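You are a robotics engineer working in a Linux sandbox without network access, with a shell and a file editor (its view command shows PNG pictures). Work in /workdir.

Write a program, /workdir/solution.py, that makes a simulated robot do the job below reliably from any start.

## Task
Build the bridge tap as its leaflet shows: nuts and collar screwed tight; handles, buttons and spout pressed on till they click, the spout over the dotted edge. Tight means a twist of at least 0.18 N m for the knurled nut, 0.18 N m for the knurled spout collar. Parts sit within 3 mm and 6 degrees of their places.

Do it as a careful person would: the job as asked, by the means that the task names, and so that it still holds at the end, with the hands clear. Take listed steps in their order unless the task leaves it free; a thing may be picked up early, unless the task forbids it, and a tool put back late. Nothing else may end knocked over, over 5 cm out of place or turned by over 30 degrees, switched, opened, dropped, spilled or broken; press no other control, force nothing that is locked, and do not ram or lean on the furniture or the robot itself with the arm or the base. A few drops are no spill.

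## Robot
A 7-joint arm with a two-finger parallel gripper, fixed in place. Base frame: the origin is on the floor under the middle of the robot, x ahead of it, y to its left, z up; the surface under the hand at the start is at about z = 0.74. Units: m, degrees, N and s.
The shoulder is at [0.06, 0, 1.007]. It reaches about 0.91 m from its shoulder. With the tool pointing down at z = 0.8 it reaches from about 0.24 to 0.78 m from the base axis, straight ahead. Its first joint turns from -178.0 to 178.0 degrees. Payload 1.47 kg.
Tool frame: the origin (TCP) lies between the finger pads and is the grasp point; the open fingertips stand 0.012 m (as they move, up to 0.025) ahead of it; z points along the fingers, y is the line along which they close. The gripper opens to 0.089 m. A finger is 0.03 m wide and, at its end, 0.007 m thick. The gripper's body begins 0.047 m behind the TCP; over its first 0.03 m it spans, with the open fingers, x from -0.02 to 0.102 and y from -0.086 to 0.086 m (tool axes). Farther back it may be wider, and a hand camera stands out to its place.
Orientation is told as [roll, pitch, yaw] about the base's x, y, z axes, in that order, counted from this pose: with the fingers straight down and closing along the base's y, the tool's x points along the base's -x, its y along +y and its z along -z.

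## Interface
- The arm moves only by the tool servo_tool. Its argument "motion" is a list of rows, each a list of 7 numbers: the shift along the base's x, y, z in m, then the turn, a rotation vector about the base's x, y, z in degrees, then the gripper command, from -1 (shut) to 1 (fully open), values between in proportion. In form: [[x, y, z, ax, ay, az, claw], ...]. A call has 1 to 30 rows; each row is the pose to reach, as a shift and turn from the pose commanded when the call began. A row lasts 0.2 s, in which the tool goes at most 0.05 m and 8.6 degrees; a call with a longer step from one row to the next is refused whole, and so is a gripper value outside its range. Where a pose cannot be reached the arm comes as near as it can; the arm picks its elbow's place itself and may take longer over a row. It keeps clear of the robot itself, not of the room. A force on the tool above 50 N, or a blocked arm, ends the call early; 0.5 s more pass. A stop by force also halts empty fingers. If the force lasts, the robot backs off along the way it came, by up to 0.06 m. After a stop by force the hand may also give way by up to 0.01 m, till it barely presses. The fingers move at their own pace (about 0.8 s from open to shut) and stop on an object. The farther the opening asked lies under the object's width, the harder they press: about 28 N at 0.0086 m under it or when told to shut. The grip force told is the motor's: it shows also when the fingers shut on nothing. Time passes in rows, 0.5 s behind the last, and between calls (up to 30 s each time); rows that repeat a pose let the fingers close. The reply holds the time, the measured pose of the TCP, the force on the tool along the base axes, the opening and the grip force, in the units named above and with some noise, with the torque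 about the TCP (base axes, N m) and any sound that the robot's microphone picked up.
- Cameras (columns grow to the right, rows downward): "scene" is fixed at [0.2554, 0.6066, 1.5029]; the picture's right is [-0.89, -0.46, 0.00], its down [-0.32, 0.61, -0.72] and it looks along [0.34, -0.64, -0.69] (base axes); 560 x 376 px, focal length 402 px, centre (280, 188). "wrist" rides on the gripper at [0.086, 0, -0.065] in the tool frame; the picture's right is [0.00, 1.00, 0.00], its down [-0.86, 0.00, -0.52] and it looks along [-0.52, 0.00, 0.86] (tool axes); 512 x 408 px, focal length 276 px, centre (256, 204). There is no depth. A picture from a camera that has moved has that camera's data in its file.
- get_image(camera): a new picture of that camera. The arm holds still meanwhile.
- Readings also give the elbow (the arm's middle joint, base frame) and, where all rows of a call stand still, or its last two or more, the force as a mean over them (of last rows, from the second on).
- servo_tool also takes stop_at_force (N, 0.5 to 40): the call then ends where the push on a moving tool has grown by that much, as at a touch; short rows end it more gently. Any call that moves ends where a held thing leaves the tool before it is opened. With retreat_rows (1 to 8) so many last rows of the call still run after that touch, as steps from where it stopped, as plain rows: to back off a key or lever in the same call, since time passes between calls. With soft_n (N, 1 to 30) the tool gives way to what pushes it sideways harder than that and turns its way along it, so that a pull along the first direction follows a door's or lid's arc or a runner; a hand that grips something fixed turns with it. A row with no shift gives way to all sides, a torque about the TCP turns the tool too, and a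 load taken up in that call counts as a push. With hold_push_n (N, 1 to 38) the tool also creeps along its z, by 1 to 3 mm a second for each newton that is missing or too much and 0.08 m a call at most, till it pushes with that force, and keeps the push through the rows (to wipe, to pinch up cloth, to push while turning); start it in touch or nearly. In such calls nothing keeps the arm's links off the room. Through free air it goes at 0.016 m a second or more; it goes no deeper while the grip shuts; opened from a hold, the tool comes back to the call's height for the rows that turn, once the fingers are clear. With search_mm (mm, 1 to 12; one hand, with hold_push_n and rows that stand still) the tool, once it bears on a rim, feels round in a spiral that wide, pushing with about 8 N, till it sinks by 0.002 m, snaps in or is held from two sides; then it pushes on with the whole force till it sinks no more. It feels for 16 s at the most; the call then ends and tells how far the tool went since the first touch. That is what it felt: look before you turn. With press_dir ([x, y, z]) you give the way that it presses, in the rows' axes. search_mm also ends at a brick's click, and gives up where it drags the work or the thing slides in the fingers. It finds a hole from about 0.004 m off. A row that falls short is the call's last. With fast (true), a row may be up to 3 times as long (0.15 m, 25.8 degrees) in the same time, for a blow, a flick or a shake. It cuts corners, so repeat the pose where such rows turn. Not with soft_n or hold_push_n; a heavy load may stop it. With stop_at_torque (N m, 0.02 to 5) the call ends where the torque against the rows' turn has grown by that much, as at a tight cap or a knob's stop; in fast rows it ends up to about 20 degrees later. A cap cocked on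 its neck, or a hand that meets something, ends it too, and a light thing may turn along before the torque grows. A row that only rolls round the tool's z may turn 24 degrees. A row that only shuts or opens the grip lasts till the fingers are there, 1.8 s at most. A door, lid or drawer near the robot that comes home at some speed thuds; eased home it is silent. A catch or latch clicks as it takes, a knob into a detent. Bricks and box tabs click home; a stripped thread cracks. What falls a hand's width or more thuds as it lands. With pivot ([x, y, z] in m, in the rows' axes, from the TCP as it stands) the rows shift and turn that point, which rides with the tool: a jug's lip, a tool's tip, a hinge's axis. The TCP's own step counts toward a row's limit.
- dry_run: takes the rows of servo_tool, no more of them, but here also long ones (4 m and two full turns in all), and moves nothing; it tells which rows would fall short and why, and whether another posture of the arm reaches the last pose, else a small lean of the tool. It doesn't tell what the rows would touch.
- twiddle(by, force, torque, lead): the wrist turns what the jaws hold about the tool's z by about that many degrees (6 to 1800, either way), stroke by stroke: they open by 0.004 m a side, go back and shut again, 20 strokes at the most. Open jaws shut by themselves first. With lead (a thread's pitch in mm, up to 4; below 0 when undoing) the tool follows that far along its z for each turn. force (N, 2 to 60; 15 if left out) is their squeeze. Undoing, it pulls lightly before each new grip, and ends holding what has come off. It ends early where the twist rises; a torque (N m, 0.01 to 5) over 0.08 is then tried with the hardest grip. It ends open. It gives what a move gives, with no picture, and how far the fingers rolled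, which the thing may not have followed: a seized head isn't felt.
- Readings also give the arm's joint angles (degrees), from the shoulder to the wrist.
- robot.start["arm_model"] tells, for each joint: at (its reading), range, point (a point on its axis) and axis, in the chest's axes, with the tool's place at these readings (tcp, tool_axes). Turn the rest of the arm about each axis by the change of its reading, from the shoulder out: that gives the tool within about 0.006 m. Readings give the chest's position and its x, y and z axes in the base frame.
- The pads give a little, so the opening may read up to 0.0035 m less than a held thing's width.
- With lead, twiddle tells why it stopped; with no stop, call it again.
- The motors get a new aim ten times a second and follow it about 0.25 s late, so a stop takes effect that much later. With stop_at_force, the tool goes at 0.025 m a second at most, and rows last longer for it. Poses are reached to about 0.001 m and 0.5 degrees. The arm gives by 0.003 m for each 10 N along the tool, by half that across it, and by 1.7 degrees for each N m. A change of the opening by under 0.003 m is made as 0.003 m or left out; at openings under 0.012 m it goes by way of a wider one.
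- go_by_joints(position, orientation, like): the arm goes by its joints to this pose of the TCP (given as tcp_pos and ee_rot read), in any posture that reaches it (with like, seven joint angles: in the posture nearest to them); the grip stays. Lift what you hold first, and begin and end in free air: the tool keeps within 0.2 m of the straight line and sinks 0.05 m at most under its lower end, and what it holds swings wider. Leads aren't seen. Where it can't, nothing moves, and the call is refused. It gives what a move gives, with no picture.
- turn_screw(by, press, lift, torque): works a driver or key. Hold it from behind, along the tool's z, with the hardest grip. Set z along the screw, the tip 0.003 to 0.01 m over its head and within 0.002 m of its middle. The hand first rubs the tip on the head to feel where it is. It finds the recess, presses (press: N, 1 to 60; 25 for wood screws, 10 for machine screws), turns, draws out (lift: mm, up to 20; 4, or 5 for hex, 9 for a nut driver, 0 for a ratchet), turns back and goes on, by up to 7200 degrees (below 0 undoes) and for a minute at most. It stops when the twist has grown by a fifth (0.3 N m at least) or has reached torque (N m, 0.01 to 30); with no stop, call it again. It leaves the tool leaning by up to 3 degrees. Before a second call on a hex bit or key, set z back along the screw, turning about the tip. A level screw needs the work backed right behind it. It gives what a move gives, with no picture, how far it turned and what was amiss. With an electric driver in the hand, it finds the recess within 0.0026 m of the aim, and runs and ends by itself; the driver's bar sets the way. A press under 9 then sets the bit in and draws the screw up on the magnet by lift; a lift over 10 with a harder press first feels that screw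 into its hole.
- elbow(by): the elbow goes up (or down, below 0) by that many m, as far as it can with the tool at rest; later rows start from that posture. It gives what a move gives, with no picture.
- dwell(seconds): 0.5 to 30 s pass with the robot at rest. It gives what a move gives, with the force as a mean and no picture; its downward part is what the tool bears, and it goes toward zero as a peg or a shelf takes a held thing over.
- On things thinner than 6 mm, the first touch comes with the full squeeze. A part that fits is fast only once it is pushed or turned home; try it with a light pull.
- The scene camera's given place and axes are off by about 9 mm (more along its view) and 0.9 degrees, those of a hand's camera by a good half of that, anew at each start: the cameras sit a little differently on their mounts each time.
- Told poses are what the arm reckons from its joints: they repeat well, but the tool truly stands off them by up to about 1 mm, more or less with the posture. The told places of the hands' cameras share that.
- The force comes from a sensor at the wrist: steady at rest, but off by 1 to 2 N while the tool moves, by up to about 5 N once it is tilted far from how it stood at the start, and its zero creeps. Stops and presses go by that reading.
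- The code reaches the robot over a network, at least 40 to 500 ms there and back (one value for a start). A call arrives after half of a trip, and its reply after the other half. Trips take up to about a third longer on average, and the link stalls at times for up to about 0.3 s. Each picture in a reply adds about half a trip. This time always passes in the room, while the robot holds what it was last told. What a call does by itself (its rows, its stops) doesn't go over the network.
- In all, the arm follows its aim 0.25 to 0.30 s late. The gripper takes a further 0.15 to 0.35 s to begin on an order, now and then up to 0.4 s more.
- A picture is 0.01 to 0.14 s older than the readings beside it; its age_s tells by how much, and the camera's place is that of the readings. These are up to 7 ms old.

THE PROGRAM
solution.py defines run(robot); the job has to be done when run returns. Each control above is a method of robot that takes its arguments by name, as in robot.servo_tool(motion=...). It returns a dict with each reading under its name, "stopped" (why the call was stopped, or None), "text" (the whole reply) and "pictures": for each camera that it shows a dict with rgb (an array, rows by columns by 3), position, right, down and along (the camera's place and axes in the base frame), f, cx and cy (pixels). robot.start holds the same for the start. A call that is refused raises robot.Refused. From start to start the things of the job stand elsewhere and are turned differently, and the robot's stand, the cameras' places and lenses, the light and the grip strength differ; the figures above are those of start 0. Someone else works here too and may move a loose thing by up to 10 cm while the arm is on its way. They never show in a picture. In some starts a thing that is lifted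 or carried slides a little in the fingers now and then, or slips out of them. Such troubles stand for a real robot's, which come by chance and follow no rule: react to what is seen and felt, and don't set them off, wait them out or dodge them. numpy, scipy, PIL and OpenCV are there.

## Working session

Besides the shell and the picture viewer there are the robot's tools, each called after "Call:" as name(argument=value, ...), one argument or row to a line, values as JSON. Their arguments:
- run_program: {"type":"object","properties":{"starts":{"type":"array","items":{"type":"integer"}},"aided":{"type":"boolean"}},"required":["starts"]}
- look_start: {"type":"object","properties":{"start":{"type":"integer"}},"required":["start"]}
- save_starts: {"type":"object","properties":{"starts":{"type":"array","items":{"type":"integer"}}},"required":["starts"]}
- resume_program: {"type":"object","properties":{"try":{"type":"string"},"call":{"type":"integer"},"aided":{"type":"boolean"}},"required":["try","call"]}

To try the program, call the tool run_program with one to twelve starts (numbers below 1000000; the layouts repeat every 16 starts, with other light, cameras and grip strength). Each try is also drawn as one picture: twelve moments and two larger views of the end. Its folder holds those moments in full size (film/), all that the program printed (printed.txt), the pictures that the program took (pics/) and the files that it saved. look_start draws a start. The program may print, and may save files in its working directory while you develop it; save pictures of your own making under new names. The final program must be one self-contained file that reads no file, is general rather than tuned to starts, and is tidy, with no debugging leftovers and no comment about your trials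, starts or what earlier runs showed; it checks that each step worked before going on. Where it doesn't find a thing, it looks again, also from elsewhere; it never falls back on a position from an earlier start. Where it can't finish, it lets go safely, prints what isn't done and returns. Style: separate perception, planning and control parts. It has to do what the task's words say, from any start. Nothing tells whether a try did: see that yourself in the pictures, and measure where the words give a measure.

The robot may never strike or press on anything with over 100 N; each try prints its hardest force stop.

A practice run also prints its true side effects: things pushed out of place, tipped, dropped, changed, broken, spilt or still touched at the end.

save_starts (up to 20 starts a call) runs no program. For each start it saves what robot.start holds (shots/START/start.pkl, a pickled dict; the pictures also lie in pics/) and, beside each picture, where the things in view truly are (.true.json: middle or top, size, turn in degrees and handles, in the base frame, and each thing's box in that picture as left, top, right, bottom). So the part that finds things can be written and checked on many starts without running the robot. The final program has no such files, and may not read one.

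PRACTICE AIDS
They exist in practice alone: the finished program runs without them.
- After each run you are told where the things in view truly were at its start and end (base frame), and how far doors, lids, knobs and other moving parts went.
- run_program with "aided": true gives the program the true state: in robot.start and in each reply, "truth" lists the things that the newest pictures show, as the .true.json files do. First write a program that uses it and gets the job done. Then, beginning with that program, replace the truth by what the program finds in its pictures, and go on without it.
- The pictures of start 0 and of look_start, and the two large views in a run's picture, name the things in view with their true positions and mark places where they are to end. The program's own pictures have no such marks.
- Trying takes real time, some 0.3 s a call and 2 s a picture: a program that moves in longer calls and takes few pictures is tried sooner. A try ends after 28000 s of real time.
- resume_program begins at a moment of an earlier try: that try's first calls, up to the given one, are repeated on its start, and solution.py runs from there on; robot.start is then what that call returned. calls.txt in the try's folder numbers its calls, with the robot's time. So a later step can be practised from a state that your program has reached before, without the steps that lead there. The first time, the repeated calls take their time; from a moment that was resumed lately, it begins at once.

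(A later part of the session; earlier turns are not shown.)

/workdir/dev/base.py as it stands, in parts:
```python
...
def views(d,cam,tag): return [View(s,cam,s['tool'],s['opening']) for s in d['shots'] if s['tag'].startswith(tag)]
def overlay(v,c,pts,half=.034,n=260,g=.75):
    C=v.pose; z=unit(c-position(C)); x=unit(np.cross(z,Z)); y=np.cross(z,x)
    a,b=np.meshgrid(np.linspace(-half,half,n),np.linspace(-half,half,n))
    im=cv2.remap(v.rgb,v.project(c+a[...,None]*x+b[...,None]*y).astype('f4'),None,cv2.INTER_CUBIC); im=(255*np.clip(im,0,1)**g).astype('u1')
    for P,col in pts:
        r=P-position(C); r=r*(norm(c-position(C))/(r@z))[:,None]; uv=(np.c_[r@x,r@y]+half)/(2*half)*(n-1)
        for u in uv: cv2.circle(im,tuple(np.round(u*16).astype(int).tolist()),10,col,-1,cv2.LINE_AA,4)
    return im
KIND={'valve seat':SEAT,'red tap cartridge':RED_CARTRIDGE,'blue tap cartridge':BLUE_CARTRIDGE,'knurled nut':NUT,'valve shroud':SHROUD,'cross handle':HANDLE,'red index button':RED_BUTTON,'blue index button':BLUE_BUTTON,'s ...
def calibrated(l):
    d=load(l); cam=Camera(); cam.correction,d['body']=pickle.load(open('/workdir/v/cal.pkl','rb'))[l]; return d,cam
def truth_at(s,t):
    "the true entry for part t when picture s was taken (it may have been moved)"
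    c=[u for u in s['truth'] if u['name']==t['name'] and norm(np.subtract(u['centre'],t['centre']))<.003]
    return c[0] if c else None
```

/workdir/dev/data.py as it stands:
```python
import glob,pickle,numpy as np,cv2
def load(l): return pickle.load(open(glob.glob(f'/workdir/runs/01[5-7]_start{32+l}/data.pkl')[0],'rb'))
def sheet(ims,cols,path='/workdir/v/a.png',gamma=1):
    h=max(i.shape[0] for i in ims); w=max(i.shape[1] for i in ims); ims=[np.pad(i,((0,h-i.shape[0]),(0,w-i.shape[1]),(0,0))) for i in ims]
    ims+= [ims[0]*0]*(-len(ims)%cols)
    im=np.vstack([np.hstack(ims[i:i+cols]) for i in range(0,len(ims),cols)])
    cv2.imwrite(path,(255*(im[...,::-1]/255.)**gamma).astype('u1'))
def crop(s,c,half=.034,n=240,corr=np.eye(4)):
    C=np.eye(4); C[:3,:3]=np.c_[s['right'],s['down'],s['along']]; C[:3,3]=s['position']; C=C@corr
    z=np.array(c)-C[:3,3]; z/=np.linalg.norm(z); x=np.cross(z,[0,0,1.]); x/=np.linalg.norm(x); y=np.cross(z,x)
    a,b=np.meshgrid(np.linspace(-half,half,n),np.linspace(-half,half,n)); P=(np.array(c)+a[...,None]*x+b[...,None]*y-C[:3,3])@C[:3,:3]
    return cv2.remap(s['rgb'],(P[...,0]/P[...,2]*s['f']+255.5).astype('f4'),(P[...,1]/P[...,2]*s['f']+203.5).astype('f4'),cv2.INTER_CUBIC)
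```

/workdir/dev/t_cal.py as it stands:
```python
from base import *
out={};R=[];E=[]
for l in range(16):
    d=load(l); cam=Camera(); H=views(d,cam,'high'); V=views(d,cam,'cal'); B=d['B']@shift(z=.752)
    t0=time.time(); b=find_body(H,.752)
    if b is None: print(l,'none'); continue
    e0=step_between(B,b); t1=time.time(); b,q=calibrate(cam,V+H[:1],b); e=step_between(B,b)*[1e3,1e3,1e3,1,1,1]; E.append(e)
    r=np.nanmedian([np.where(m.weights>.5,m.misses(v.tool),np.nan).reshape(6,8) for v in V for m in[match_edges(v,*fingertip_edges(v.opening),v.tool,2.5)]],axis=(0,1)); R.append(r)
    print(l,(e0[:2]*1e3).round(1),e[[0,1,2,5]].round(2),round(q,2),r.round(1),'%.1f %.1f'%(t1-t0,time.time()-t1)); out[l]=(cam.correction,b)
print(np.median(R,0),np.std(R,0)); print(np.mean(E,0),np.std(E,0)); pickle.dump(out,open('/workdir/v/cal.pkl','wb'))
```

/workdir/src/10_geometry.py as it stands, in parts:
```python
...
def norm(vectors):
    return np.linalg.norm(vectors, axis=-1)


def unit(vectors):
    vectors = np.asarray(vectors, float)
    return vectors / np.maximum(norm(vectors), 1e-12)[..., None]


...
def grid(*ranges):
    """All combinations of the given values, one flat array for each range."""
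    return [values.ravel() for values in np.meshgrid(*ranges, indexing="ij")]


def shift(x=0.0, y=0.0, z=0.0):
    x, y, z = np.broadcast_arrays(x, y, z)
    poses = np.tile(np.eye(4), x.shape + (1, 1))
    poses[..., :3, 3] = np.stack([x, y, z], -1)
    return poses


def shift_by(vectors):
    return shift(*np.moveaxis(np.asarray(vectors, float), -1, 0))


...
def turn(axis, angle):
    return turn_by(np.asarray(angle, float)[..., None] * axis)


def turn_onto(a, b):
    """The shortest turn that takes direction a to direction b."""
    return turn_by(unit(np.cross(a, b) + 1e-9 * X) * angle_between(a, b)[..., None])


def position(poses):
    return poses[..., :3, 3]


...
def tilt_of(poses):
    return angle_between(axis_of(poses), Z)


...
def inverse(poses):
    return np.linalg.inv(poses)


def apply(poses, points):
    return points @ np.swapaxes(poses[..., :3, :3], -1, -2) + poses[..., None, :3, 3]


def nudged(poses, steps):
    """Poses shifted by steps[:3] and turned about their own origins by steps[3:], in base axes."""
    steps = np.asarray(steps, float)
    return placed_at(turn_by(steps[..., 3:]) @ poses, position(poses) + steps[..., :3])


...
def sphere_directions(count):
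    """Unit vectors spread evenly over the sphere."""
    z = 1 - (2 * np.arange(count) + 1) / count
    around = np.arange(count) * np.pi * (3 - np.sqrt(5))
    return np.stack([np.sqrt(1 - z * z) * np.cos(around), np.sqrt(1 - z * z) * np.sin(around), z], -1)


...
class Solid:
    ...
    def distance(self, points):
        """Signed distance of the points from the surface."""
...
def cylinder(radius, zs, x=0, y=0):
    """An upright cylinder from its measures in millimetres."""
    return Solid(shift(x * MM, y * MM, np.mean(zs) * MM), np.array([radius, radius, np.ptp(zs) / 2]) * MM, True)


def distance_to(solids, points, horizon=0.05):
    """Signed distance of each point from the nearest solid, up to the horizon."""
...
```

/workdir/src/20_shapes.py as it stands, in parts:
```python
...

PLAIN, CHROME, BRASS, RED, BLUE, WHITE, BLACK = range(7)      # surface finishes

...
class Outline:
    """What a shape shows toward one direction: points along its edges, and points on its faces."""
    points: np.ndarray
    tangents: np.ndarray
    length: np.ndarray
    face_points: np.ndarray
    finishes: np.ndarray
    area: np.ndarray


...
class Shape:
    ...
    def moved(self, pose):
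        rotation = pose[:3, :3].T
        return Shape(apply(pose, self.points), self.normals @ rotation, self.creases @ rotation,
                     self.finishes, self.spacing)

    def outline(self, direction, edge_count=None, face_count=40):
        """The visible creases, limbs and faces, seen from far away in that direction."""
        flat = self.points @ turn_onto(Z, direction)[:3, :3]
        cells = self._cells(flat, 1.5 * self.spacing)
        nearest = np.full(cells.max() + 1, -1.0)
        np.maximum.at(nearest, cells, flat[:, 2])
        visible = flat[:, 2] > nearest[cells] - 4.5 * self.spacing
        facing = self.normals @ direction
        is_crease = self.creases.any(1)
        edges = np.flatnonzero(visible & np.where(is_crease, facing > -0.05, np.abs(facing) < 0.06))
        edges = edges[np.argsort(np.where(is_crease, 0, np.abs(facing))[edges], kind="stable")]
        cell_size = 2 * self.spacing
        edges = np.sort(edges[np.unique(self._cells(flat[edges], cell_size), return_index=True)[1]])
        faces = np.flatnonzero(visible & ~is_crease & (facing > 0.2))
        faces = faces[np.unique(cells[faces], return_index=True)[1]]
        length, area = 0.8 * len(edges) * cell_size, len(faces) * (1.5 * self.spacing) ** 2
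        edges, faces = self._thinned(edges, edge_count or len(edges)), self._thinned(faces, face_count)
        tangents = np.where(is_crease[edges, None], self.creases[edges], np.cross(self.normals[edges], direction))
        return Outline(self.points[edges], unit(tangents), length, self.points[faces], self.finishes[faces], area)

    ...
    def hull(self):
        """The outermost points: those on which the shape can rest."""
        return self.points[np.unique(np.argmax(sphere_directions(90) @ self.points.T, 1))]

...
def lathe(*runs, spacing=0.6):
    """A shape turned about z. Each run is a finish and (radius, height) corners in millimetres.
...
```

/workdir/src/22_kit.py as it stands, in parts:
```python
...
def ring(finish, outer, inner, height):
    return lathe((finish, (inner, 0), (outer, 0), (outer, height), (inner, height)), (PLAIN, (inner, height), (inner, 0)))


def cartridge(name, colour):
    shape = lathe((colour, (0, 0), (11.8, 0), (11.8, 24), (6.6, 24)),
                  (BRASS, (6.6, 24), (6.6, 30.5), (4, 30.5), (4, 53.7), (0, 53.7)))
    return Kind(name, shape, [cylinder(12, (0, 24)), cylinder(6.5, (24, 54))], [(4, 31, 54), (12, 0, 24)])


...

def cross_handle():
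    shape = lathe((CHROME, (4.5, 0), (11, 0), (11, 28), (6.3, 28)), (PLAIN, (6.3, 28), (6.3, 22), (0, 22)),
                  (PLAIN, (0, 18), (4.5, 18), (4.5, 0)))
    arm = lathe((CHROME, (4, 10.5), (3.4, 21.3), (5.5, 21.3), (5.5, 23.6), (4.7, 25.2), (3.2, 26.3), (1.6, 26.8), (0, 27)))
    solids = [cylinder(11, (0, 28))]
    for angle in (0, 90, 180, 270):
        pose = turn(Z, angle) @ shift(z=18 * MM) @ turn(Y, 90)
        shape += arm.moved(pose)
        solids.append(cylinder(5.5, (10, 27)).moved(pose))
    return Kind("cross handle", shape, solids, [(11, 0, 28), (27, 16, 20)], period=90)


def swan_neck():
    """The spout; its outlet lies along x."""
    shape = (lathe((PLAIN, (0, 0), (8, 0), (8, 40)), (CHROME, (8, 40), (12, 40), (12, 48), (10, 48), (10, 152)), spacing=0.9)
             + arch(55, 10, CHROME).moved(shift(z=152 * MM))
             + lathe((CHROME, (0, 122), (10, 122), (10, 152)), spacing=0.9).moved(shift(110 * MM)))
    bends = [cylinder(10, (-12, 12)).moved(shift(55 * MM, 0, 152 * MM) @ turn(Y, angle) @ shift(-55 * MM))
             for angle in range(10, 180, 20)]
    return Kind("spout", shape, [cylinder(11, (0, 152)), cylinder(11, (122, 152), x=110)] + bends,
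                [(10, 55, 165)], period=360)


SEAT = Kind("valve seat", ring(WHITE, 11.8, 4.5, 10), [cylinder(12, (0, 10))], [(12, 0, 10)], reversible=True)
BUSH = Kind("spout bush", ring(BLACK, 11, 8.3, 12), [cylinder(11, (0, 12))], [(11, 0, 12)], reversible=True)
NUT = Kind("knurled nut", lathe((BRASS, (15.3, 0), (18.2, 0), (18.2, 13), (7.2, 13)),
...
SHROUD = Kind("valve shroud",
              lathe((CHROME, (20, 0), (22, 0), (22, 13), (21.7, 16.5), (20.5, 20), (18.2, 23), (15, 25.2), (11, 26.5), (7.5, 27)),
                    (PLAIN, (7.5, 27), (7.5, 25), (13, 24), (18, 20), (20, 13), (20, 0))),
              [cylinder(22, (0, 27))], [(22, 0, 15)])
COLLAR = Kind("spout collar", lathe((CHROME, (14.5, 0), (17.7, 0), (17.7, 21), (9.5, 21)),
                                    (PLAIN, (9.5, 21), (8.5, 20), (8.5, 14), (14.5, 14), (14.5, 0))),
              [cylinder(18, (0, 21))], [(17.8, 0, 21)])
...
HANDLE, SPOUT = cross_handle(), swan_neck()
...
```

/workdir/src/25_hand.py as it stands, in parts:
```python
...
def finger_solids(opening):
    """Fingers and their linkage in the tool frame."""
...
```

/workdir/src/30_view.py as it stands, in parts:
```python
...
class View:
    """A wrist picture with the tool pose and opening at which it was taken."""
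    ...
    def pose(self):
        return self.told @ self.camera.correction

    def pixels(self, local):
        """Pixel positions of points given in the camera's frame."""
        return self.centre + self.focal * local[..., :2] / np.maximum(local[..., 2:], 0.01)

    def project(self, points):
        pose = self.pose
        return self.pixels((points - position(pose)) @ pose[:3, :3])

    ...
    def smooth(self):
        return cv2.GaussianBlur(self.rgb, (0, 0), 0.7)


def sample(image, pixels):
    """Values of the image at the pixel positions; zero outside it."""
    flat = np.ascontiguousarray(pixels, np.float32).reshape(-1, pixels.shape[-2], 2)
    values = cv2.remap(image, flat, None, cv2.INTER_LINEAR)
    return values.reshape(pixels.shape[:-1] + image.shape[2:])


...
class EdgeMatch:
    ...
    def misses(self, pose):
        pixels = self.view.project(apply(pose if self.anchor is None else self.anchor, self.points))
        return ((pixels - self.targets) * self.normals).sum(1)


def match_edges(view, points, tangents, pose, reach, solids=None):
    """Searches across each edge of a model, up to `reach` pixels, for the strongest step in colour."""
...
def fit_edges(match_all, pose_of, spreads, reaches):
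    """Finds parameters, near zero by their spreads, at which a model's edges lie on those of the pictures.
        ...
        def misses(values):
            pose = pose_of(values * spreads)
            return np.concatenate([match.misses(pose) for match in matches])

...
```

```bash
cd /workdir; sed -i 's/^FT=.*/FT=[-1.6,7.45,-1.45,0.4]/' src/25_hand.py; python3 dev/t_cal.py | cut -c1-150 | tail -2
python3 - <<'E'
s=open('src/30_view.py').read()
s=s.replace('''        return cv2.GaussianBlur(self.rgb, (0, 0), 0.7)
''','''        return blurred(self.rgb, 0.7)

    @cached_property
    def free(self):
        """1 where the picture is not covered by the fingers, else 0."""
        mask = np.ones(self.rgb.shape[:2], np.uint8)
        for solid in finger_solids(self.opening):
            corners = self.project(solid.moved(self.tool).corners())
            cv2.fillConvexPoly(mask, cv2.convexHull(corners.round().astype(np.int32)), 0)
        return cv2.erode(mask, np.ones((7, 7), np.uint8)).astype(np.float32)

    @cached_property
    def tones(self):
        """Redness and blueness, both counted from the colour of the wood, and brightness; all logarithmic."""
        logs = np.log(blurred(self.rgb, 1.0) + 0.03)
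        hues = logs[..., ::2] - logs[..., 1:2]
        wood = np.array([0.14, -0.19])
        for reach in (0.14, 0.07):
            near = hues[::4, ::4][norm(hues[::4, ::4] - wood) < reach]
            wood = np.median(near, 0) if len(near) > 500 else wood
        return hues[..., 0] - wood[0], hues[..., 1] - wood[1], logs.mean(2)

    @cached_property
    def finishes(self):
        """For each finish, how much each pixel speaks for it (up to 1) or against it (down to -1)."""
        redness, blueness, brightness = self.tones
        red, blue = ramp(redness + 0.4 * blueness, 0.12, 0.32), ramp(blueness - redness, 0.45, 0.7)
        brass = ramp(-blueness, 0.13, 0.3) * (1 - red)
        coloured = np.maximum.reduce([red, blue, brass])
        grey = ramp(blueness - redness, 0.07, 0.19) * (1 - coloured)
        white, black = ramp(brightness, -1.2, -0.7), ramp(-brightness, 1.15, 1.55) * (1 - coloured)
        votes = {PLAIN: 0 * grey, RED: 2 * red - 1, BLUE: 2 * blue - 1, BRASS: 2 * brass - 1,
                 CHROME: grey - 0.3 - 0.5 * coloured, WHITE: grey * (0.7 + 1.3 * white) - 1,
                 BLACK: black * (1 + grey) - 1 + 0.4 * grey * (1 - black)}
        return np.stack([votes[finish] * self.free for finish in sorted(votes)]).astype(np.float32)

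    @cached_property
    def edges(self):
        """Edges as vectors at twice their angle, about 1 long on a clear edge, for each of BLURS."""
        redness, blueness, _ = self.tones
        channels = np.dstack([np.log(self.smooth.mean(2) + 0.1), 0.9 * redness, 0.9 * blueness]).astype(np.float32)
        dx, dy = (cv2.Sobel(channels, -1, *order, scale=1 / 8) for order in ((1, 0), (0, 1)))
        energy = (dx * dx + dy * dy).sum(2)
        scale = self.free / (0.55 * energy + 0.9 * blurred(energy, 2) + 0.03 ** 2)
        sharp = np.dstack([(dx * dx - dy * dy).sum(2) * scale, 2 * (dx * dy).sum(2) * scale])
        return [blurred(sharp, blur) * np.hypot(1, blur / 1.6) for blur in BLURS]


BLURS = np.array([0.4, 1.2, 2.2, 3.6])      # pixels


def blurred(image, sigma):
    return cv2.GaussianBlur(image, (0, 0), sigma)


def ramp(values, low, high):
    return np.clip((values - low) / (high - low), 0, 1)
''')
open('src/30_view.py','w').write(s)
E
cat > src/36_search.py <<'E'

def evidence(shape, poses, view, blur):
    """How well the picture bears out the shape at each of the poses, in millimetres of matching edge."""
    local = (inverse(view.pose) @ poses).astype(np.float32)
    middles = apply(local, shape.middle[None])[:, 0]
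    toward_camera = -(middles[:, None] @ local[:, :3, :3])[:, 0]
    table, index = shape.outlines, (toward_camera @ shape.DIRECTIONS.T).argmax(1)
    points = apply(local, table.points[index])
    tangents = table.tangents[index] @ np.swapaxes(local[:, :3, :3], 1, 2)
    du, dv = (tangents[..., i] - tangents[..., 2] * points[..., i] / points[..., 2] for i in (0, 1))
    level = np.abs(BLURS - blur * view.focal / np.median(middles[:, 2])).argmin()
    found = sample(view.edges[level], view.pixels(points))
    edges = ((found[..., 0] * (dv * dv - du * du) - 2 * found[..., 1] * du * dv) / (du * du + dv * dv + 1e-6)).mean(1)
    height, width = view.free.shape
    u, v = np.moveaxis(view.pixels(apply(local, table.face_points[index])).round().astype(int), -1, 0)
    inside = (u >= 0) & (u < width) & (v >= 0) & (v < height)
    faces = (view.finishes[table.finishes[index], v.clip(0, height - 1), u.clip(0, width - 1)] * inside).mean(1)
    return (edges - EDGE_COST) * table.length[index] / MM + FACE_WORTH * faces * table.area[index] / MM ** 2

EDGE_COST=0.15
FACE_WORTH=0.1

def gap_under(kind, poses, ground):
    """How far the kind floats over the ground at each pose; negative where it would sink in."""
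    return distance_to(ground, apply(poses, kind.shape.hull), 0.03).min(1)


def dropped(kind, poses, ground):
    """The poses moved up or down till the kind rests on the ground, whose solids are upright boxes."""
    hull = apply(poses, kind.shape.hull)
    lifts = []
    for solid in ground:
        top = solid.pose[2, 3] + solid.half[2]
        over = solid.distance(hull * [1, 1, 0] + [0, 0, solid.pose[2, 3]]) < 0
        lifts.append(np.where(over, top - hull[..., 2], -1).max(1))
    return shift(z=np.max(lifts, 0)) @ poses


def climb(merit, poses, pivot, stages, freedom=np.ones(6)):
    """Improves the best of the poses by random trials about a pivot in their own frame; returns the very best.

    merit(poses, blur) scores poses. Each stage gives the blur, how many poses go on, and the trials' spread.
    """
    random = np.random.default_rng(0)
    for blur, count, shift_spread, turn_spread in stages:
        poses = poses[np.argsort(-merit(poses, blur))[:count]]
        for _ in range(2):
            steps = random.normal(size=(len(poses), max(14, 96 // count), 6)) * freedom
            steps *= [shift_spread] * 3 + [turn_spread] * 3
            steps[:, 0] = 0
            trials = nudged(poses[:, None] @ shift_by(pivot), steps) @ shift_by(-pivot)
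            scores = merit(trials.reshape(-1, 4, 4), blur).reshape(len(poses), -1)
            poses = trials[np.arange(len(poses)), scores.argmax(1)]
    best = scores.max(1).argmax()
    return poses[best], scores[best].max()


STAGES = [(0.002, 14, 0.0015, 8), (0.0012, 6, 0.001, 5), (0.0006, 3, 0.0005, 3), (0.0003, 1, 0.0003, 2)]


def recognise(kind, views, spot, ground, reach=0.008):
    """The pose near the spot in which the kind best explains the pictures, and the evidence for it."""
    axes = sphere_directions(70)
    axes = np.concatenate([[Z, -Z], axes])
    if kind.reversible:
        axes = axes[axes[:, 2] > 0]
    spins = turn(Z, np.arange(0, kind.period, 22.5) if kind.period else [0])
    attitudes = (turn_onto(Z, axes)[:, None] @ spins).reshape(-1, 4, 4)
    x, y = grid(*[np.arange(-reach, reach + MM, 0.004)] * 2)
    places = shift(x + spot[0], y + spot[1], spot[2])[np.hypot(x, y) < reach + MM]
    seeds = dropped(kind, (places[:, None] @ attitudes).reshape(-1, 4, 4) @ shift_by(-kind.shape.middle), ground)

    def merit(poses, blur):
        unrest = np.maximum(np.abs(gap_under(kind, poses, ground)) - 0.0015, 0) / MM
        return np.mean([evidence(kind.shape, poses, view, blur) for view in views], 0) - 4 * unrest

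    return climb(merit, seeds, kind.shape.middle, STAGES)


def part_matches(kind, views, pose, reach, solids=()):
    matches = []
    for view in views:
        outline = kind.shape.outline(unit(apply(inverse(pose), position(view.pose)[None])[0] - kind.shape.middle))
        matches.append(match_edges(view, outline.points, outline.tangents, pose, reach, solids))
    return matches


def fit_part(kind, views, pose, spreads, reaches=(2, 1.5, 1.5), solids=()):
    """The pose refined on the pictures' edges, free by the spreads, and the share of the kind's edges found."""
    middle = shift_by(kind.shape.middle)

    def pose_of(values):
        return nudged(pose @ middle, values) @ inverse(middle)

    values, share = fit_edges(lambda trial, reach: part_matches(kind, views, trial, reach, solids),
                              pose_of, spreads, reaches)
    return pose_of(values), share

E
cat >> dev/base.py <<'E'
def ground_of(B): return [s.moved(B) for s in(box((-900,900),(-900,900),(-112,-12)),box((-125,125),(-370,370),(-40,0)),box((-54,54),(-129,129),(0,50)))]
def show(v,k,T,half=.034,n=200):
    o=k.shape.outline(unit(apply(inverse(T),position(v.pose)[None])[0]-k.shape.middle)); return overlay(v,apply(T,k.shape.middle[None])[0],[(apply(T,o.points),(0,255,0))],half,n)
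E
cat > dev/t_rec.py <<'E'
from base import *
t0=time.time()
for k in SMALL_KINDS: k.shape.outlines
print('tables',time.time()-t0,[len(k.shape.points) for k in SMALL_KINDS],[len(k.shape.hull) for k in SMALL_KINDS])
res=[];rng=np.random.default_rng(1)
for l in map(int,sys.argv[2:]):
    d,cam=calibrated(l); G=ground_of(d['body'])
    for i,t in enumerate(d['parts']):
        S=[s for s in d['shots'] if s['tag'].startswith(f'close {i} ')]
        if len(S)<2 or not truth_at(S[-1],t): continue
        V=[View(s,cam,s['tool'],s['opening']) for s in S]; spot=np.array(t['centre'])+rng.normal(0,.002,3); t0=time.time()
        R=sorted([(*recognise(k,V,spot,G)[::-1],k) for k in SMALL_KINDS],key=lambda r:-r[0]); k=KIND[t['name']]
        sc,T,_=[r for r in R if r[2] is k][0]; T,q=fit_part(k,V,T,[.002]*3+[5]*3); other=[r for r in R if r[2] is not k][0]
        e=(apply(T,np.array([[0,0,k.height/2]]))[0]-t['centre'])*1e3; tt=min(t['tilt'],180-t['tilt']) if k.reversible else t['tilt']; te=min(tilt_of(T),180-tilt_of(T)) if k.reversible else tilt_of(T)
        bad=other[0]>.8*sc or abs(tt-te)>6 or norm(e)>2.5
        if bad or sys.argv[1]=='v': print(l,i,k.name,'%.0f q%.2f'%(sc,q),'| %s %.0f'%(other[2].name,other[0]),'tilt %.0f/%.0f'%(te,tt),e.round(1),'%.1fs'%(time.time()-t0),'BAD'*int(bad))
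        res.append((l,i,t['name'],T,sc,q,e,te,tt,other[0]))
pickle.dump(res,open(f'/workdir/v/rec{sys.argv[2]}.pkl','wb'))
E
OMP_NUM_THREADS=1 python3 dev/t_rec.py v 3 4
```

```text
[-0.144  0.072 -0.04   0.14   0.063 -0.016  0.165 -0.014] [0.265 0.373 0.224 0.333 0.381 0.516 0.315 0.278]
[ 0.088 -0.001 -0.154  0.     0.    -0.015] [0.312 0.615 0.401 0.    0.    0.077]
tables 2.6409072875976562 [6077, 12139, 12139, 14009, 25049, 22379, 5380, 5380, 5830, 17363] [90, 90, 90, 90, 90, 90, 90, 90, 90, 90]
3 1 red cartridge 145 q0.55 | blue cartridge 57 tilt 0/0 [ 0.7  0.4 -2.3] 1.1s 
3 3 valve seat 106 q0.85 | spout bush 23 tilt 1/0 [ 0.9 -0.2 -0.2] 0.9s 
3 4 blue cartridge 133 q0.41 | blue button 38 tilt 89/90 [ 1.2  0.  -0.5] 0.9s 
3 5 valve shroud 124 q0.52 | spout collar 97 tilt 1/0 [0.6 0.1 0.5] 1.0s 
3 6 spout bush 104 q0.74 | spout collar 8 tilt 1/0 [ 0.6  1.2 -0.2] 0.9s 
3 7 knurled nut 197 q0.65 | spout bush -4 tilt 32/32 [ 0.6  0.7 -0.3] 1.0s 
3 9 red button 90 q0.74 | blue button 16 tilt 1/0 [0.8 0.1 0.5] 1.0s 
3 10 knurled nut 192 q0.66 | spout bush -13 tilt 38/37 [ 1.2 -0.1  0.1] 1.0s 
3 13 spout collar 42 q0.26 | valve shroud 35 tilt 74/90 [5.2 0.2 2.7] 0.9s BAD
4 0 valve seat 127 q0.82 | spout bush 19 tilt 2/0 [-0.  -0.7 -0.2] 1.0s 
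4 1 red cartridge 138 q0.52 | blue cartridge 57 tilt 1/0 [-0.1 -0.6 -3.2] 1.0s BAD
4 2 valve shroud 124 q0.55 | spout collar 96 tilt 1/0 [-0.3 -0.4  0.1] 1.0s 
4 4 blue cartridge 134 q0.53 | red cartridge 45 tilt 1/0 [-0.  -0.7 -2.8] 0.9s BAD
4 6 spout bush 101 q0.66 | spout collar 10 tilt 2/0 [-0.2 -0.5 -0.8] 0.9s 
4 8 cross handle 104 q0.49 | spout collar 33 tilt 1/0 [-0.1 -0.7 -0.6] 1.0s 
4 10 knurled nut 229 q0.69 | spout bush -3 tilt 0/0 [-0.5 -0.1 -0.2] 0.9s 
4 11 cross handle 94 q0.40 | valve shroud 47 tilt 50/56 [ 1.7 -0.6 -1.1] 1.0s 
4 12 blue button 104 q0.72 | red button 68 tilt 178/180 [ 0.3 -0.8 -1.7] 0.9s 
```

```bash
cd /workdir; cat > dev/t_prof.py <<'E'
from base import *
import collections
A=collections.defaultdict(list); ims=collections.defaultdict(list)
for l in range(16):
    d,cam=calibrated(l); zb=d['body'][2,3]-.752
    for i,t in enumerate(d['parts']):
        S=[s for s in d['shots'] if s['tag'].startswith(f'close {i} ')]; k=KIND[t['name']]
        if len(S)<3 or not truth_at(S[-1],t) or t['tilt']>1: continue
        V=[View(s,cam,s['tool'],s['opening']) for s in S]; z=.752 if t['foot_top_z'][0]>.746 else .74
        T=shift(*t['centre'][:2],z+zb)@turn(Z,t['yaw']); T,q=fit_part(k,V,T,[.002,.002,1e-6,1e-3,1e-3,2],(4,3,2,2))
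        n=k.name.split()[-1]
        if l in(3,4,2,14,8): ims[n].append(show(V[1],k,T,.032,380))
        for m in part_matches(k,V,T,3.5):
            P=m.points; r=np.hypot(P[:,0],P[:,1]); e=m.misses(T); rad=P*[1,1,0]/r[:,None]
            g=lambda D:((m.view.project(apply(T,P+D*MM))-m.view.project(apply(T,P)))*m.normals).sum(1)
            for key,a,b,c,w in zip(zip((r*1e3).round(1),(P[:,2]*1e3).round(1)),g(rad),g(Z),e,m.weights): A[n,key].append((a,b,c,w))
for (n,key),a in sorted(A.items()):
    a=np.array(a)
    if len(a)<250: continue
    r=least_squares(lambda x:(a[:,:2]@x+a[:,2])*a[:,3],[0,0],loss='cauchy',f_scale=.4)
    print(n,np.array(key),'->',(np.array(key)+r.x).round(1),len(a),'inl %.2f'%np.mean(a[:,3]*(abs(a[:,:2]@r.x+a[:,2])<.8)))
sheet([v[-1] for v in ims.values()],4)
E
python3 dev/t_prof.py
```

```text
bush [8.3 0. ] -> [8.3 0.7] 408 inl 0.66
bush [ 8.3 12. ] -> [ 8.4 11.4] 1218 inl 0.75
bush [11.  0.] -> [10.8  0.5] 671 inl 0.82
bush [11. 12.] -> [11.  11.6] 1619 inl 0.62
button [10.5  5. ] -> [10.2  5.3] 1074 inl 0.57
button [10.5 12.5] -> [10.6 12.7] 2508 inl 0.80
cartridge [ 4.  30.5] -> [ 3.7 29.6] 465 inl 0.43
cartridge [ 4.  53.7] -> [ 3.6 52.6] 941 inl 0.39
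cartridge [ 6.6 24. ] -> [ 6.2 21.7] 696 inl 0.34
cartridge [ 6.6 30.5] -> [ 6.6 29.5] 1150 inl 0.40
cartridge [11.8  0. ] -> [11.6  0.8] 1158 inl 0.48
cartridge [11.8 24. ] -> [11.8 21.8] 2374 inl 0.46
collar [ 8.5 14. ] -> [13.2  6.9] 301 inl 0.12
collar [ 8.5 20. ] -> [ 8.8 19.3] 554 inl 0.82
collar [ 9.5 21. ] -> [ 9.7 21.2] 937 inl 0.61
collar [17.7  0. ] -> [17.7  0.3] 751 inl 0.36
collar [17.7 21. ] -> [17.9 20.8] 1723 inl 0.79
handle [ 6.3 22. ] -> [ 6.3 21.9] 519 inl 0.65
handle [ 6.3 28. ] -> [ 6.4 26.7] 1662 inl 0.53
handle [11.  0.] -> [11.  0.] 849 inl 0.32
handle [11. 28.] -> [11.2 27.8] 2860 inl 0.74
nut [ 7.2 10. ] -> [ 7.  12.8] 468 inl 0.79
nut [ 7.2 13. ] -> [ 7.1 12.9] 1511 inl 0.88
nut [18.2  0. ] -> [17.9 -0.1] 1622 inl 0.57
nut [18.2 13. ] -> [18.3 12.8] 3861 inl 0.77
seat [4.5 0. ] -> [ 5.1 -0.8] 279 inl 0.52
seat [ 4.5 10. ] -> [ 4.4 10. ] 1357 inl 0.93
seat [11.8  0. ] -> [11.9  0.6] 1426 inl 0.60
seat [11.8 10. ] -> [12.1  9.9] 3480 inl 0.88
shroud [ 7.5 25. ] -> [ 7.2 27. ] 542 inl 0.78
shroud [ 7.5 27. ] -> [ 7.3 26.9] 2194 inl 0.84
shroud [20.  0.] -> [17.4  3.1] 472 inl 0.50
shroud [22.  0.] -> [21.9 -0.1] 2660 inl 0.35
```

View /workdir/v/a.png

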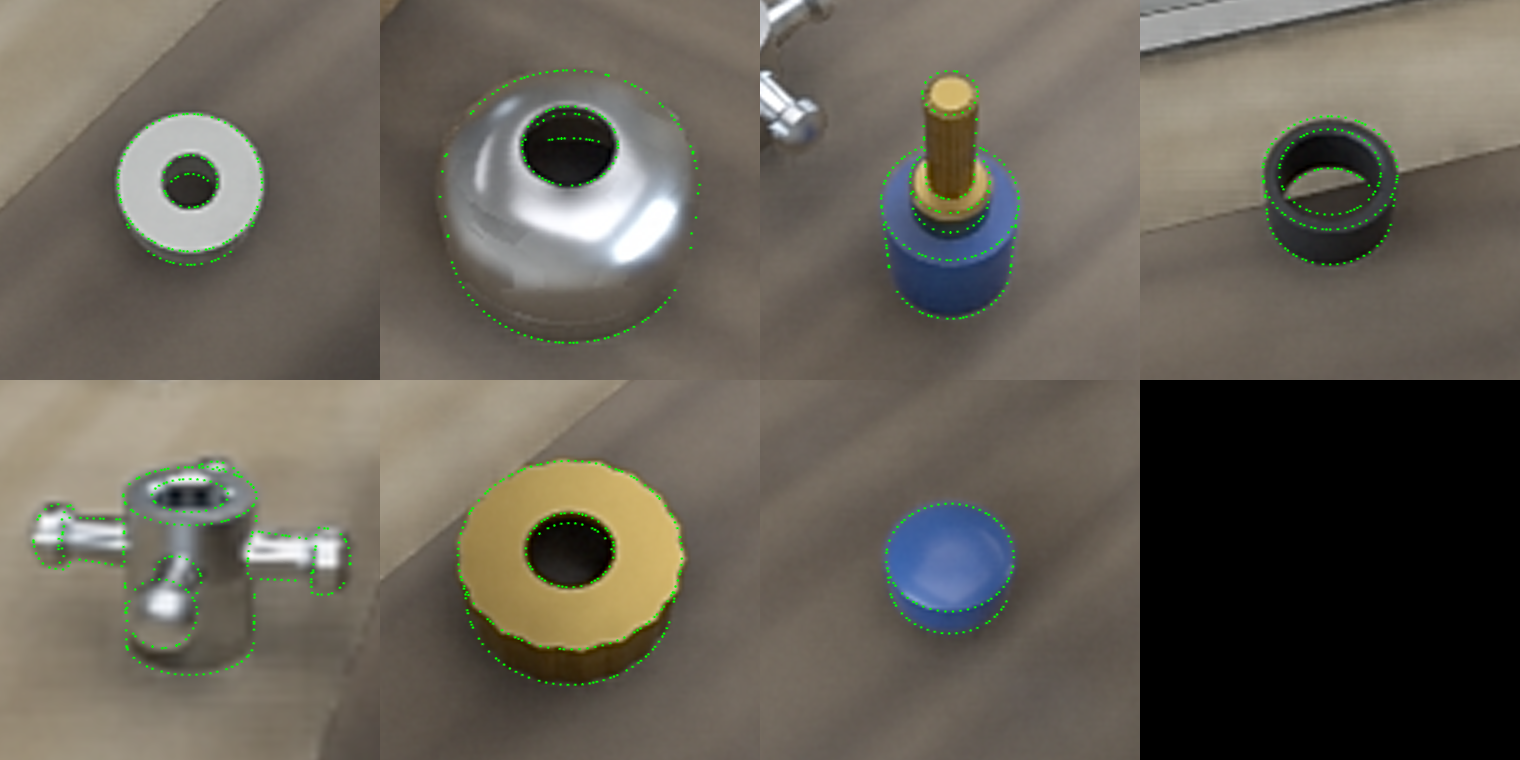

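```bash
cd /workdir; python3 - <<'E'
s=open('src/20_shapes.py').read()
s=s.replace("edges = np.flatnonzero(visible & np.where(is_crease, facing > -0.05, np.abs(facing) < 0.06))",
"edges = np.flatnonzero(visible & (self.finishes != HIDDEN) & np.where(is_crease, facing > -0.05, np.abs(facing) < 0.06))")
s=s.replace("PLAIN, CHROME, BRASS, RED, BLUE, WHITE, BLACK = range(7)      # surface finishes","HIDDEN, CHROME, BRASS, RED, BLUE, WHITE, BLACK = range(7)      # surface finishes; HIDDEN shows nothing of use")
s=s.replace("flat[:, 2] > nearest[cells] - 4.5 * self.spacing","flat[:, 2] > nearest[cells] - 5.5 * self.spacing")
open('src/20_shapes.py','w').write(s)
s=open('src/22_kit.py').read()
s=s.replace('''(colour, (0, 0), (11.8, 0), (11.8, 24), (6.6, 24)),
                  (BRASS, (6.6, 24), (6.6, 30.5), (4, 30.5), (4, 53.7), (0, 53.7)))''','''(colour, (0, 0.3), (11.9, 0.3), (11.9, 21.8), (6.6, 21.8)),
                  (BRASS, (6.6, 21.8), (6.6, 29.7), (3.9, 29.7), (3.9, 53.5), (0, 53.5)))''')
s=s.replace("[cylinder(12, (0, 24)), cylinder(6.5, (24, 54))], [(4, 31, 54), (12, 0, 24)])","[cylinder(12, (0, 22)), cylinder(6.5, (22, 54))], [(4, 31, 54), (12, 0, 22)])")
s=s.replace("(11, 0), (11, 28), (6.3, 28)), (PLAIN, (6.3, 28), (6.3, 22), (0, 22)),","(11.1, 0), (11.1, 27.9), (6.6, 27.9)), (PLAIN, (6.6, 27.9), (6.3, 22), (0, 22)),")
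s=s.replace("ring(WHITE, 11.8, 4.5, 10)","ring(WHITE, 12, 4.4, 10)")
s=s.replace('''ring(BLACK, 11, 8.3, 12)''','''lathe((BLACK, (8.4, 0.3), (11, 0.3), (11, 11.7), (8.4, 11.7), (8.4, 0.3)))''')
s=s.replace("(17.7, 0), (17.7, 21), (9.5, 21)),\n                                    (PLAIN, (9.5, 21), (8.5, 20), (8.5, 14), (14.5, 14), (14.5, 0))","(17.8, 0), (17.8, 20.9), (9.8, 20.9), (8.7, 19.4)),\n                                    (PLAIN, (8.7, 19.4), (8.7, 14), (14.5, 14), (14.5, 0))")
s=s.replace("(11, 26.5), (7.5, 27))","(11, 26.5), (7.3, 27))").replace("(PLAIN, (7.5, 27), (7.5, 25)","(PLAIN, (7.3, 27), (7.3, 25)")
s=s.replace("PLAIN","HIDDEN")
open('src/22_kit.py','w').write(s)
E
sed -i 's/PLAIN/HIDDEN/' src/30_view.py
cat > dev/t_arm.py <<'E'
from base import *
src=open('/workdir/src/22_kit.py').read(); src=src[src.index('def cross_handle'):src.index('def swan_neck')]
D=[]
for l in range(16):
    d,cam=calibrated(l); zb=d['body'][2,3]-.752
    for i,t in enumerate(d['parts']):
        S=[s for s in d['shots'] if s['tag'].startswith(f'close {i} ')]; k=KIND[t['name']]
        if len(S)<3 or not truth_at(S[-1],t) or t['tilt']>1 or k is not HANDLE: continue
        V=[View(s,cam,s['tool'],s['opening']) for s in S]; z=.752 if t['foot_top_z'][0]>.746 else .74
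        T=shift(*t['centre'][:2],z+zb)@turn(Z,t['yaw']); D.append((V,fit_part(k,V,T,[.002,.002,1e-6,1e-3,1e-3,2],(4,3,2,2))[0]))
def test(a,b):
    g=dict(globals()); exec(src.replace(a,b),g); k=g['cross_handle']()
    print(b,np.mean([fit_part(k,V,T,[.002,.002,1e-6,1e-3,1e-3,2],(2,1.5))[1] for V,T in D]).round(3))
for z in(17,18,18.5,19,19.5,20): test('z=18 *',f'z={z} *')
E
python3 dev/t_arm.py
```

```text
z=17 * 0.414
z=18 * 0.44
z=18.5 * 0.436
z=19 * 0.419
z=19.5 * 0.398
z=20 * 0.385
```

```bash
cd /workdir; export OMP_NUM_THREADS=1; (python3 dev/t_rec.py q 0 1 2 3 4 5 6 7 > v/o1.txt & python3 dev/t_rec.py q 8 9 10 11 12 13 14 15 > v/o2.txt; wait); cat v/o1.txt v/o2.txt; cat > dev/t_stat.py <<'E'
from base import *
R=pickle.load(open('/workdir/v/rec0.pkl','rb'))+pickle.load(open('/workdir/v/rec8.pkl','rb'))
for n in KIND:
    r=[x for x in R if x[2]==n]; e=np.array([x[6] for x in r]); print(n,len(r),'score',np.percentile([x[4] for x in r],[0,50]).round(),'q',np.percentile([x[5] for x in r],[0,50]).round(2),'err',e.mean(0).round(1),e.std(0).round(1),'tilt %.1f'%max(abs(x[7]-x[8]) for x in r),'ratio %.2f'%max(x[9]/x[4] for x in r))
print([np.median([x[6] for x in R if x[0]==l],0).round(1).tolist() for l in range(16)])
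E
python3 dev/t_stat.py
```

```text
tables 2.539353370666504 [6137, 11966, 11966, 14009, 25114, 22481, 5380, 5380, 5658, 17493] [90, 90, 90, 90, 90, 90, 90, 90, 90, 90]
0 2 valve shroud 123 q0.49 | spout collar 112 tilt 1/0 [ 0.9 -0.5  0.4] 0.9s BAD
1 5 valve shroud 124 q0.38 | spout collar 106 tilt 1/0 [-0.3  0.9 -0.5] 0.9s BAD
3 13 spout collar 47 q0.29 | valve shroud 28 tilt 116/90 [-2.3  1.2  2.9] 0.9s BAD
5 5 valve shroud 112 q0.43 | spout collar 103 tilt 1/0 [-0.7 -0.6  0.9] 0.9s BAD
6 2 valve shroud 110 q0.45 | spout collar 96 tilt 1/0 [ 0.  -0.   0.1] 1.0s BAD
7 5 valve shroud 119 q0.42 | spout collar 107 tilt 0/0 [ 0.7 -0.1  1.1] 1.0s BAD
tables 2.5457651615142822 [6137, 11966, 11966, 14009, 25114, 22481, 5380, 5380, 5658, 17493] [90, 90, 90, 90, 90, 90, 90, 90, 90, 90]
8 5 valve shroud 101 q0.45 | spout collar 84 tilt 22/20 [ 0.3  0.8 -0.8] 0.9s BAD
9 2 valve shroud 93 q0.50 | spout collar 75 tilt 21/22 [-0.1  0.6 -0.3] 0.9s BAD
9 5 valve shroud 135 q0.60 | spout collar 115 tilt 0/0 [-0.  -0.2  1.1] 1.0s BAD
10 2 valve shroud 125 q0.54 | spout collar 106 tilt 1/0 [-0.3  0.1  0.6] 1.0s BAD
10 5 valve shroud 134 q0.54 | spout collar 109 tilt 1/0 [ 0.3 -0.2  1. ] 0.9s BAD
11 5 valve shroud 118 q0.46 | spout collar 96 tilt 1/0 [ 0.2  0.4 -0. ] 0.9s BAD
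12 2 valve shroud 110 q0.35 | spout collar 117 tilt 1/0 [ 0.1  0.5 -1. ] 0.9s BAD
12 5 valve shroud 124 q0.57 | spout collar 101 tilt 1/0 [ 0.2  1.3 -0.2] 0.9s BAD
13 5 valve shroud 118 q0.43 | spout collar 98 tilt 1/0 [-1.  -2.3  0.8] 0.9s BAD
14 2 valve shroud 131 q0.41 | spout collar 108 tilt 0/0 [0.1 0.3 0.7] 0.9s BAD
15 5 valve shroud 122 q0.37 | spout collar 116 tilt 1/0 [-0.2 -0.4  0.6] 0.9s BAD
valve seat 19 score [100. 120.] q [0.64 0.81] err [ 0.1 -0.1 -0.2] [0.4 0.6 0.5] tilt 3.6 ratio 0.41
red tap cartridge 10 score [123. 150.] q [0.43 0.5 ] err [ 0.  -0.1 -0.3] [0.4 0.8 0.6] tilt 3.0 ratio 0.51
blue tap cartridge 10 score [120. 147.] q [0.5  0.54] err [ 0.3  0.2 -0.6] [0.4 0.3 0.3] tilt 1.8 ratio 0.49
knurled nut 23 score [178. 203.] q [0.56 0.7 ] err [ 0.1  0.1 -0. ] [0.4 0.6 0.5] tilt 1.6 ratio 0.02
valve shroud 24 score [ 93. 121.] q [0.35 0.46] err [0.  0.1 0.2] [0.5 0.7 0.7] tilt 1.8 ratio 1.06
cross handle 17 score [70. 98.] q [0.32 0.46] err [ 0.1 -0.1 -0.2] [0.4 0.7 0.5] tilt 2.3 ratio 0.52
red index button 10 score [68. 90.] q [0.55 0.69] err [ 0.1 -0.1  0.3] [0.4 0.7 0.5] tilt 2.4 ratio 0.61
blue index button 11 score [67. 86.] q [0.6 0.7] err [ 0.1  0.2 -0.2] [0.4 0.4 0.8] tilt 2.7 ratio 0.73
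spout bush 11 score [ 73. 108.] q [0.5  0.65] err [ 0.1  0.1 -0.4] [0.3 0.5 0.4] tilt 2.4 ratio 0.47
knurled spout collar 9 score [ 47. 165.] q [0.29 0.63] err [-0.3 -0.   0.6] [0.8 0.9 1. ] tilt 25.8 ratio 0.61
[[0.8, -0.5, 0.2], [-0.6, 0.7, -0.8], [0.1, -0.1, -0.2], [0.8, 0.5, -0.0], [-0.1, -0.7, -0.6], [0.1, -0.7, 0.3], [0.0, 0.2, -0.6], [0.2, -0.1, -0.0], [-0.1, 0.6, -0.1], [-0.0, -0.2, 0.5], [-0.1, 0.2, 0.2], [0.3, 0.4, -0.3], [-0.1, 0.6, -0.7], [-0.6, -1.8, 0.3], [0.1, 0.3, 0.4], [-0.1, 0.1, 0.3]]
```

```bash
cd /workdir; export OMP_NUM_THREADS=1; cat > dev/t_one.py <<'E'
from base import *
ims=[]
for l,i,kinds in((3,13,[COLLAR]),(12,2,[SHROUD,COLLAR])):
    d,cam=calibrated(l); G=ground_of(d['body']); t=d['parts'][i]; V=views(d,cam,f'close {i} ')
    for k in kinds:
        T,sc=recognise(k,V,np.array(t['centre']),G); print(sc,tilt_of(T))
        if l==3:
            seeds=dropped(k,shift_by(t['centre'])@turn(Z,np.arange(0,360,5))@turn(X,90)@shift_by(-k.shape.middle),G)
            m=lambda P,b:np.mean([evidence(k.shape,P,v,b) for v in V],0); T,sc=climb(m,seeds,k.shape.middle,STAGES[1:]); print('true',sc,tilt_of(T),[m(T[None],b) for b in(.002,.0012,.0006)],gap_under(k,T[None],G))
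        for v in V:
            ims.append(show(v,k,T,n=250)); r=v.rgb; v.rgb=np.dstack([np.hypot(*np.moveaxis(v.edges[0],-1,0)),(v.finishes[CHROME]+.3)*.6,v.finishes[0]]); ims.append(overlay(v,np.array(t['centre']),[],n=250,g=1)); v.rgb=r
sheet(ims,6)
E
python3 dev/t_one.py
```

```text
42.148468287118284 92.41595394318364
true 84.48106541210608 89.01519956781141 [array([62.226]), array([68.094]), array([73.094])] [-0.001]
109.47292829132978 1.7459431062434458
116.59375540816485 19.037605273115734
```

View /workdir/v/a.png

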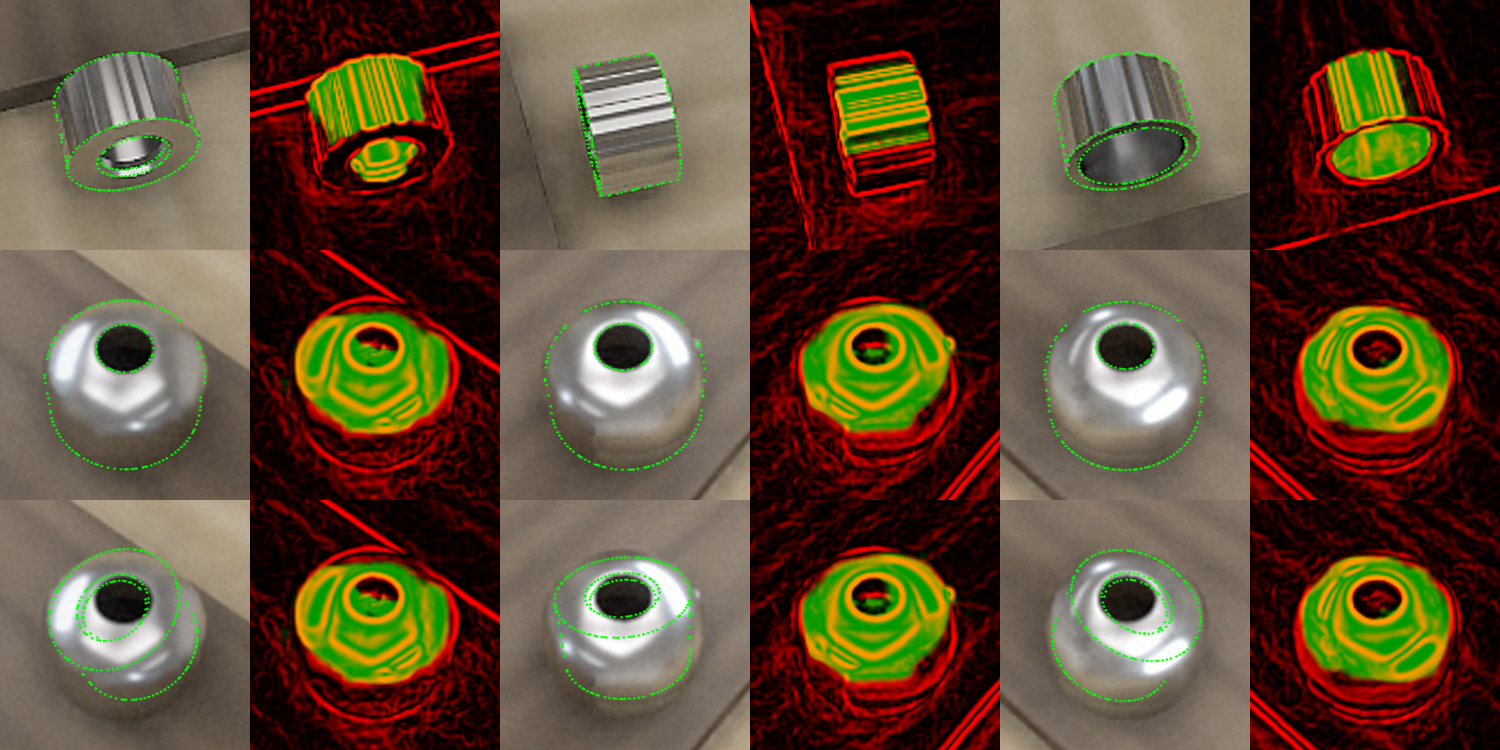

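```bash
cd /workdir; export OMP_NUM_THREADS=1; python3 - <<'E'
s=open('src/20_shapes.py').read()
s=s.replace("HIDDEN, CHROME, BRASS, RED, BLUE, WHITE, BLACK = range(7)      # surface finishes; HIDDEN shows nothing of use",
"""# Surface finishes. HIDDEN shows nothing of use; chrome counts as MIRRORED_WOOD where it mirrors the ground.
HIDDEN, CHROME, MIRRORED_WOOD, BRASS, RED, BLUE, WHITE, BLACK = range(8)""")
s=s.replace("    finishes: np.ndarray\n    area","    finishes: np.ndarray\n    reflections: np.ndarray\n    area")
s=s.replace("        return Outline(self.points[edges], unit(tangents), length, self.points[faces], self.finishes[faces], area)",
"""        reflections = 2 * facing[faces, None] * self.normals[faces] - direction
        return Outline(self.points[edges], unit(tangents), length,
                       self.points[faces], self.finishes[faces], reflections, area)""")
s=s.replace("sphere_directions(90) @","sphere_directions(48) @")
open('src/20_shapes.py','w').write(s)
s=open('src/30_view.py').read()
s=s.replace("CHROME: grey - 0.3 - 0.5 * coloured, WHITE","CHROME: 1.6 * grey - 0.6 - 0.4 * coloured, MIRRORED_WOOD: 0.1 - 0.5 * grey - 0.6 * coloured,\n                 WHITE")
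open('src/30_view.py','w').write(s)
s=open('src/36_search.py').read()
s=s.replace("""    faces = (view.finishes[table.finishes[index], v""","""    finishes = table.finishes[index]
    mirrors_ground = (table.reflections[index] @ poses[:, 2, :3, None])[..., 0] < 0
    finishes = np.where((finishes == CHROME) & mirrors_ground, MIRRORED_WOOD, finishes)
    faces = (view.finishes[finishes, v""")
a=s.index('def dropped'); b=s.index('def climb')
s=s[:a]+'''def resting(kind, poses, ground):
    """The poses set down on each level of the ground, as far as the kind can lie there."""
    lowest = apply(poses, kind.shape.hull)[..., 2].min(1)
    poses = np.concatenate([shift(z=solid.pose[2, 3] + solid.half[2] - lowest) @ poses for solid in ground
                            if solid.distance(position(poses) * [1, 1, 0] + solid.pose[2, 3] * Z).min() < 0.02])
    return poses[np.abs(gap_under(kind, poses, ground)) < 0.004]


'''+s[b:]
s=s.replace("seeds = dropped(","seeds = resting(")
open('src/36_search.py','w').write(s)
E
(python3 dev/t_rec.py q 0 1 2 3 4 5 6 7 > v/o1.txt & python3 dev/t_rec.py q 8 9 10 11 12 13 14 15 > v/o2.txt; wait); cat v/o1.txt v/o2.txt; python3 dev/t_stat.py | head -10
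```

```text
tables 2.77401065826416 [6137, 11966, 11966, 14009, 25114, 22481, 5380, 5380, 5658, 17493] [48, 48, 48, 48, 48, 48, 48, 48, 48, 48]
4 11 cross handle 81 q0.46 | valve shroud 66 tilt 55/56 [ 0.7 -0.7 -1.1] 0.9s BAD
tables 2.7458081245422363 [6137, 11966, 11966, 14009, 25114, 22481, 5380, 5380, 5658, 17493] [48, 48, 48, 48, 48, 48, 48, 48, 48, 48]
valve seat 19 score [100. 118.] q [0.63 0.81] err [ 0.1 -0.1 -0.2] [0.4 0.6 0.5] tilt 3.6 ratio 0.37
red tap cartridge 10 score [123. 150.] q [0.43 0.5 ] err [ 0.  -0.1 -0.3] [0.4 0.8 0.6] tilt 3.0 ratio 0.51
blue tap cartridge 10 score [120. 146.] q [0.49 0.54] err [ 0.3  0.2 -0.5] [0.4 0.3 0.3] tilt 1.8 ratio 0.49
knurled nut 23 score [178. 203.] q [0.56 0.7 ] err [ 0.1  0.1 -0. ] [0.4 0.6 0.5] tilt 1.7 ratio 0.08
valve shroud 24 score [111. 154.] q [0.32 0.46] err [-0.   0.2  0.2] [0.5 0.8 0.6] tilt 4.0 ratio 0.74
cross handle 17 score [ 74. 101.] q [0.33 0.45] err [ 0.2 -0.1 -0.3] [0.5 0.7 0.5] tilt 5.3 ratio 0.82
red index button 10 score [66. 90.] q [0.54 0.67] err [ 0.1 -0.1  0.3] [0.4 0.7 0.5] tilt 2.7 ratio 0.62
blue index button 11 score [68. 86.] q [0.58 0.71] err [ 0.   0.2 -0.2] [0.4 0.4 0.8] tilt 2.9 ratio 0.67
spout bush 11 score [ 73. 108.] q [0.5  0.66] err [ 0.1  0.2 -0.4] [0.3 0.5 0.4] tilt 2.3 ratio 0.49
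knurled spout collar 9 score [ 78. 192.] q [0.47 0.63] err [-0.1 -0.   0.2] [0.4 0.8 0.6] tilt 1.2 ratio 0.59
```

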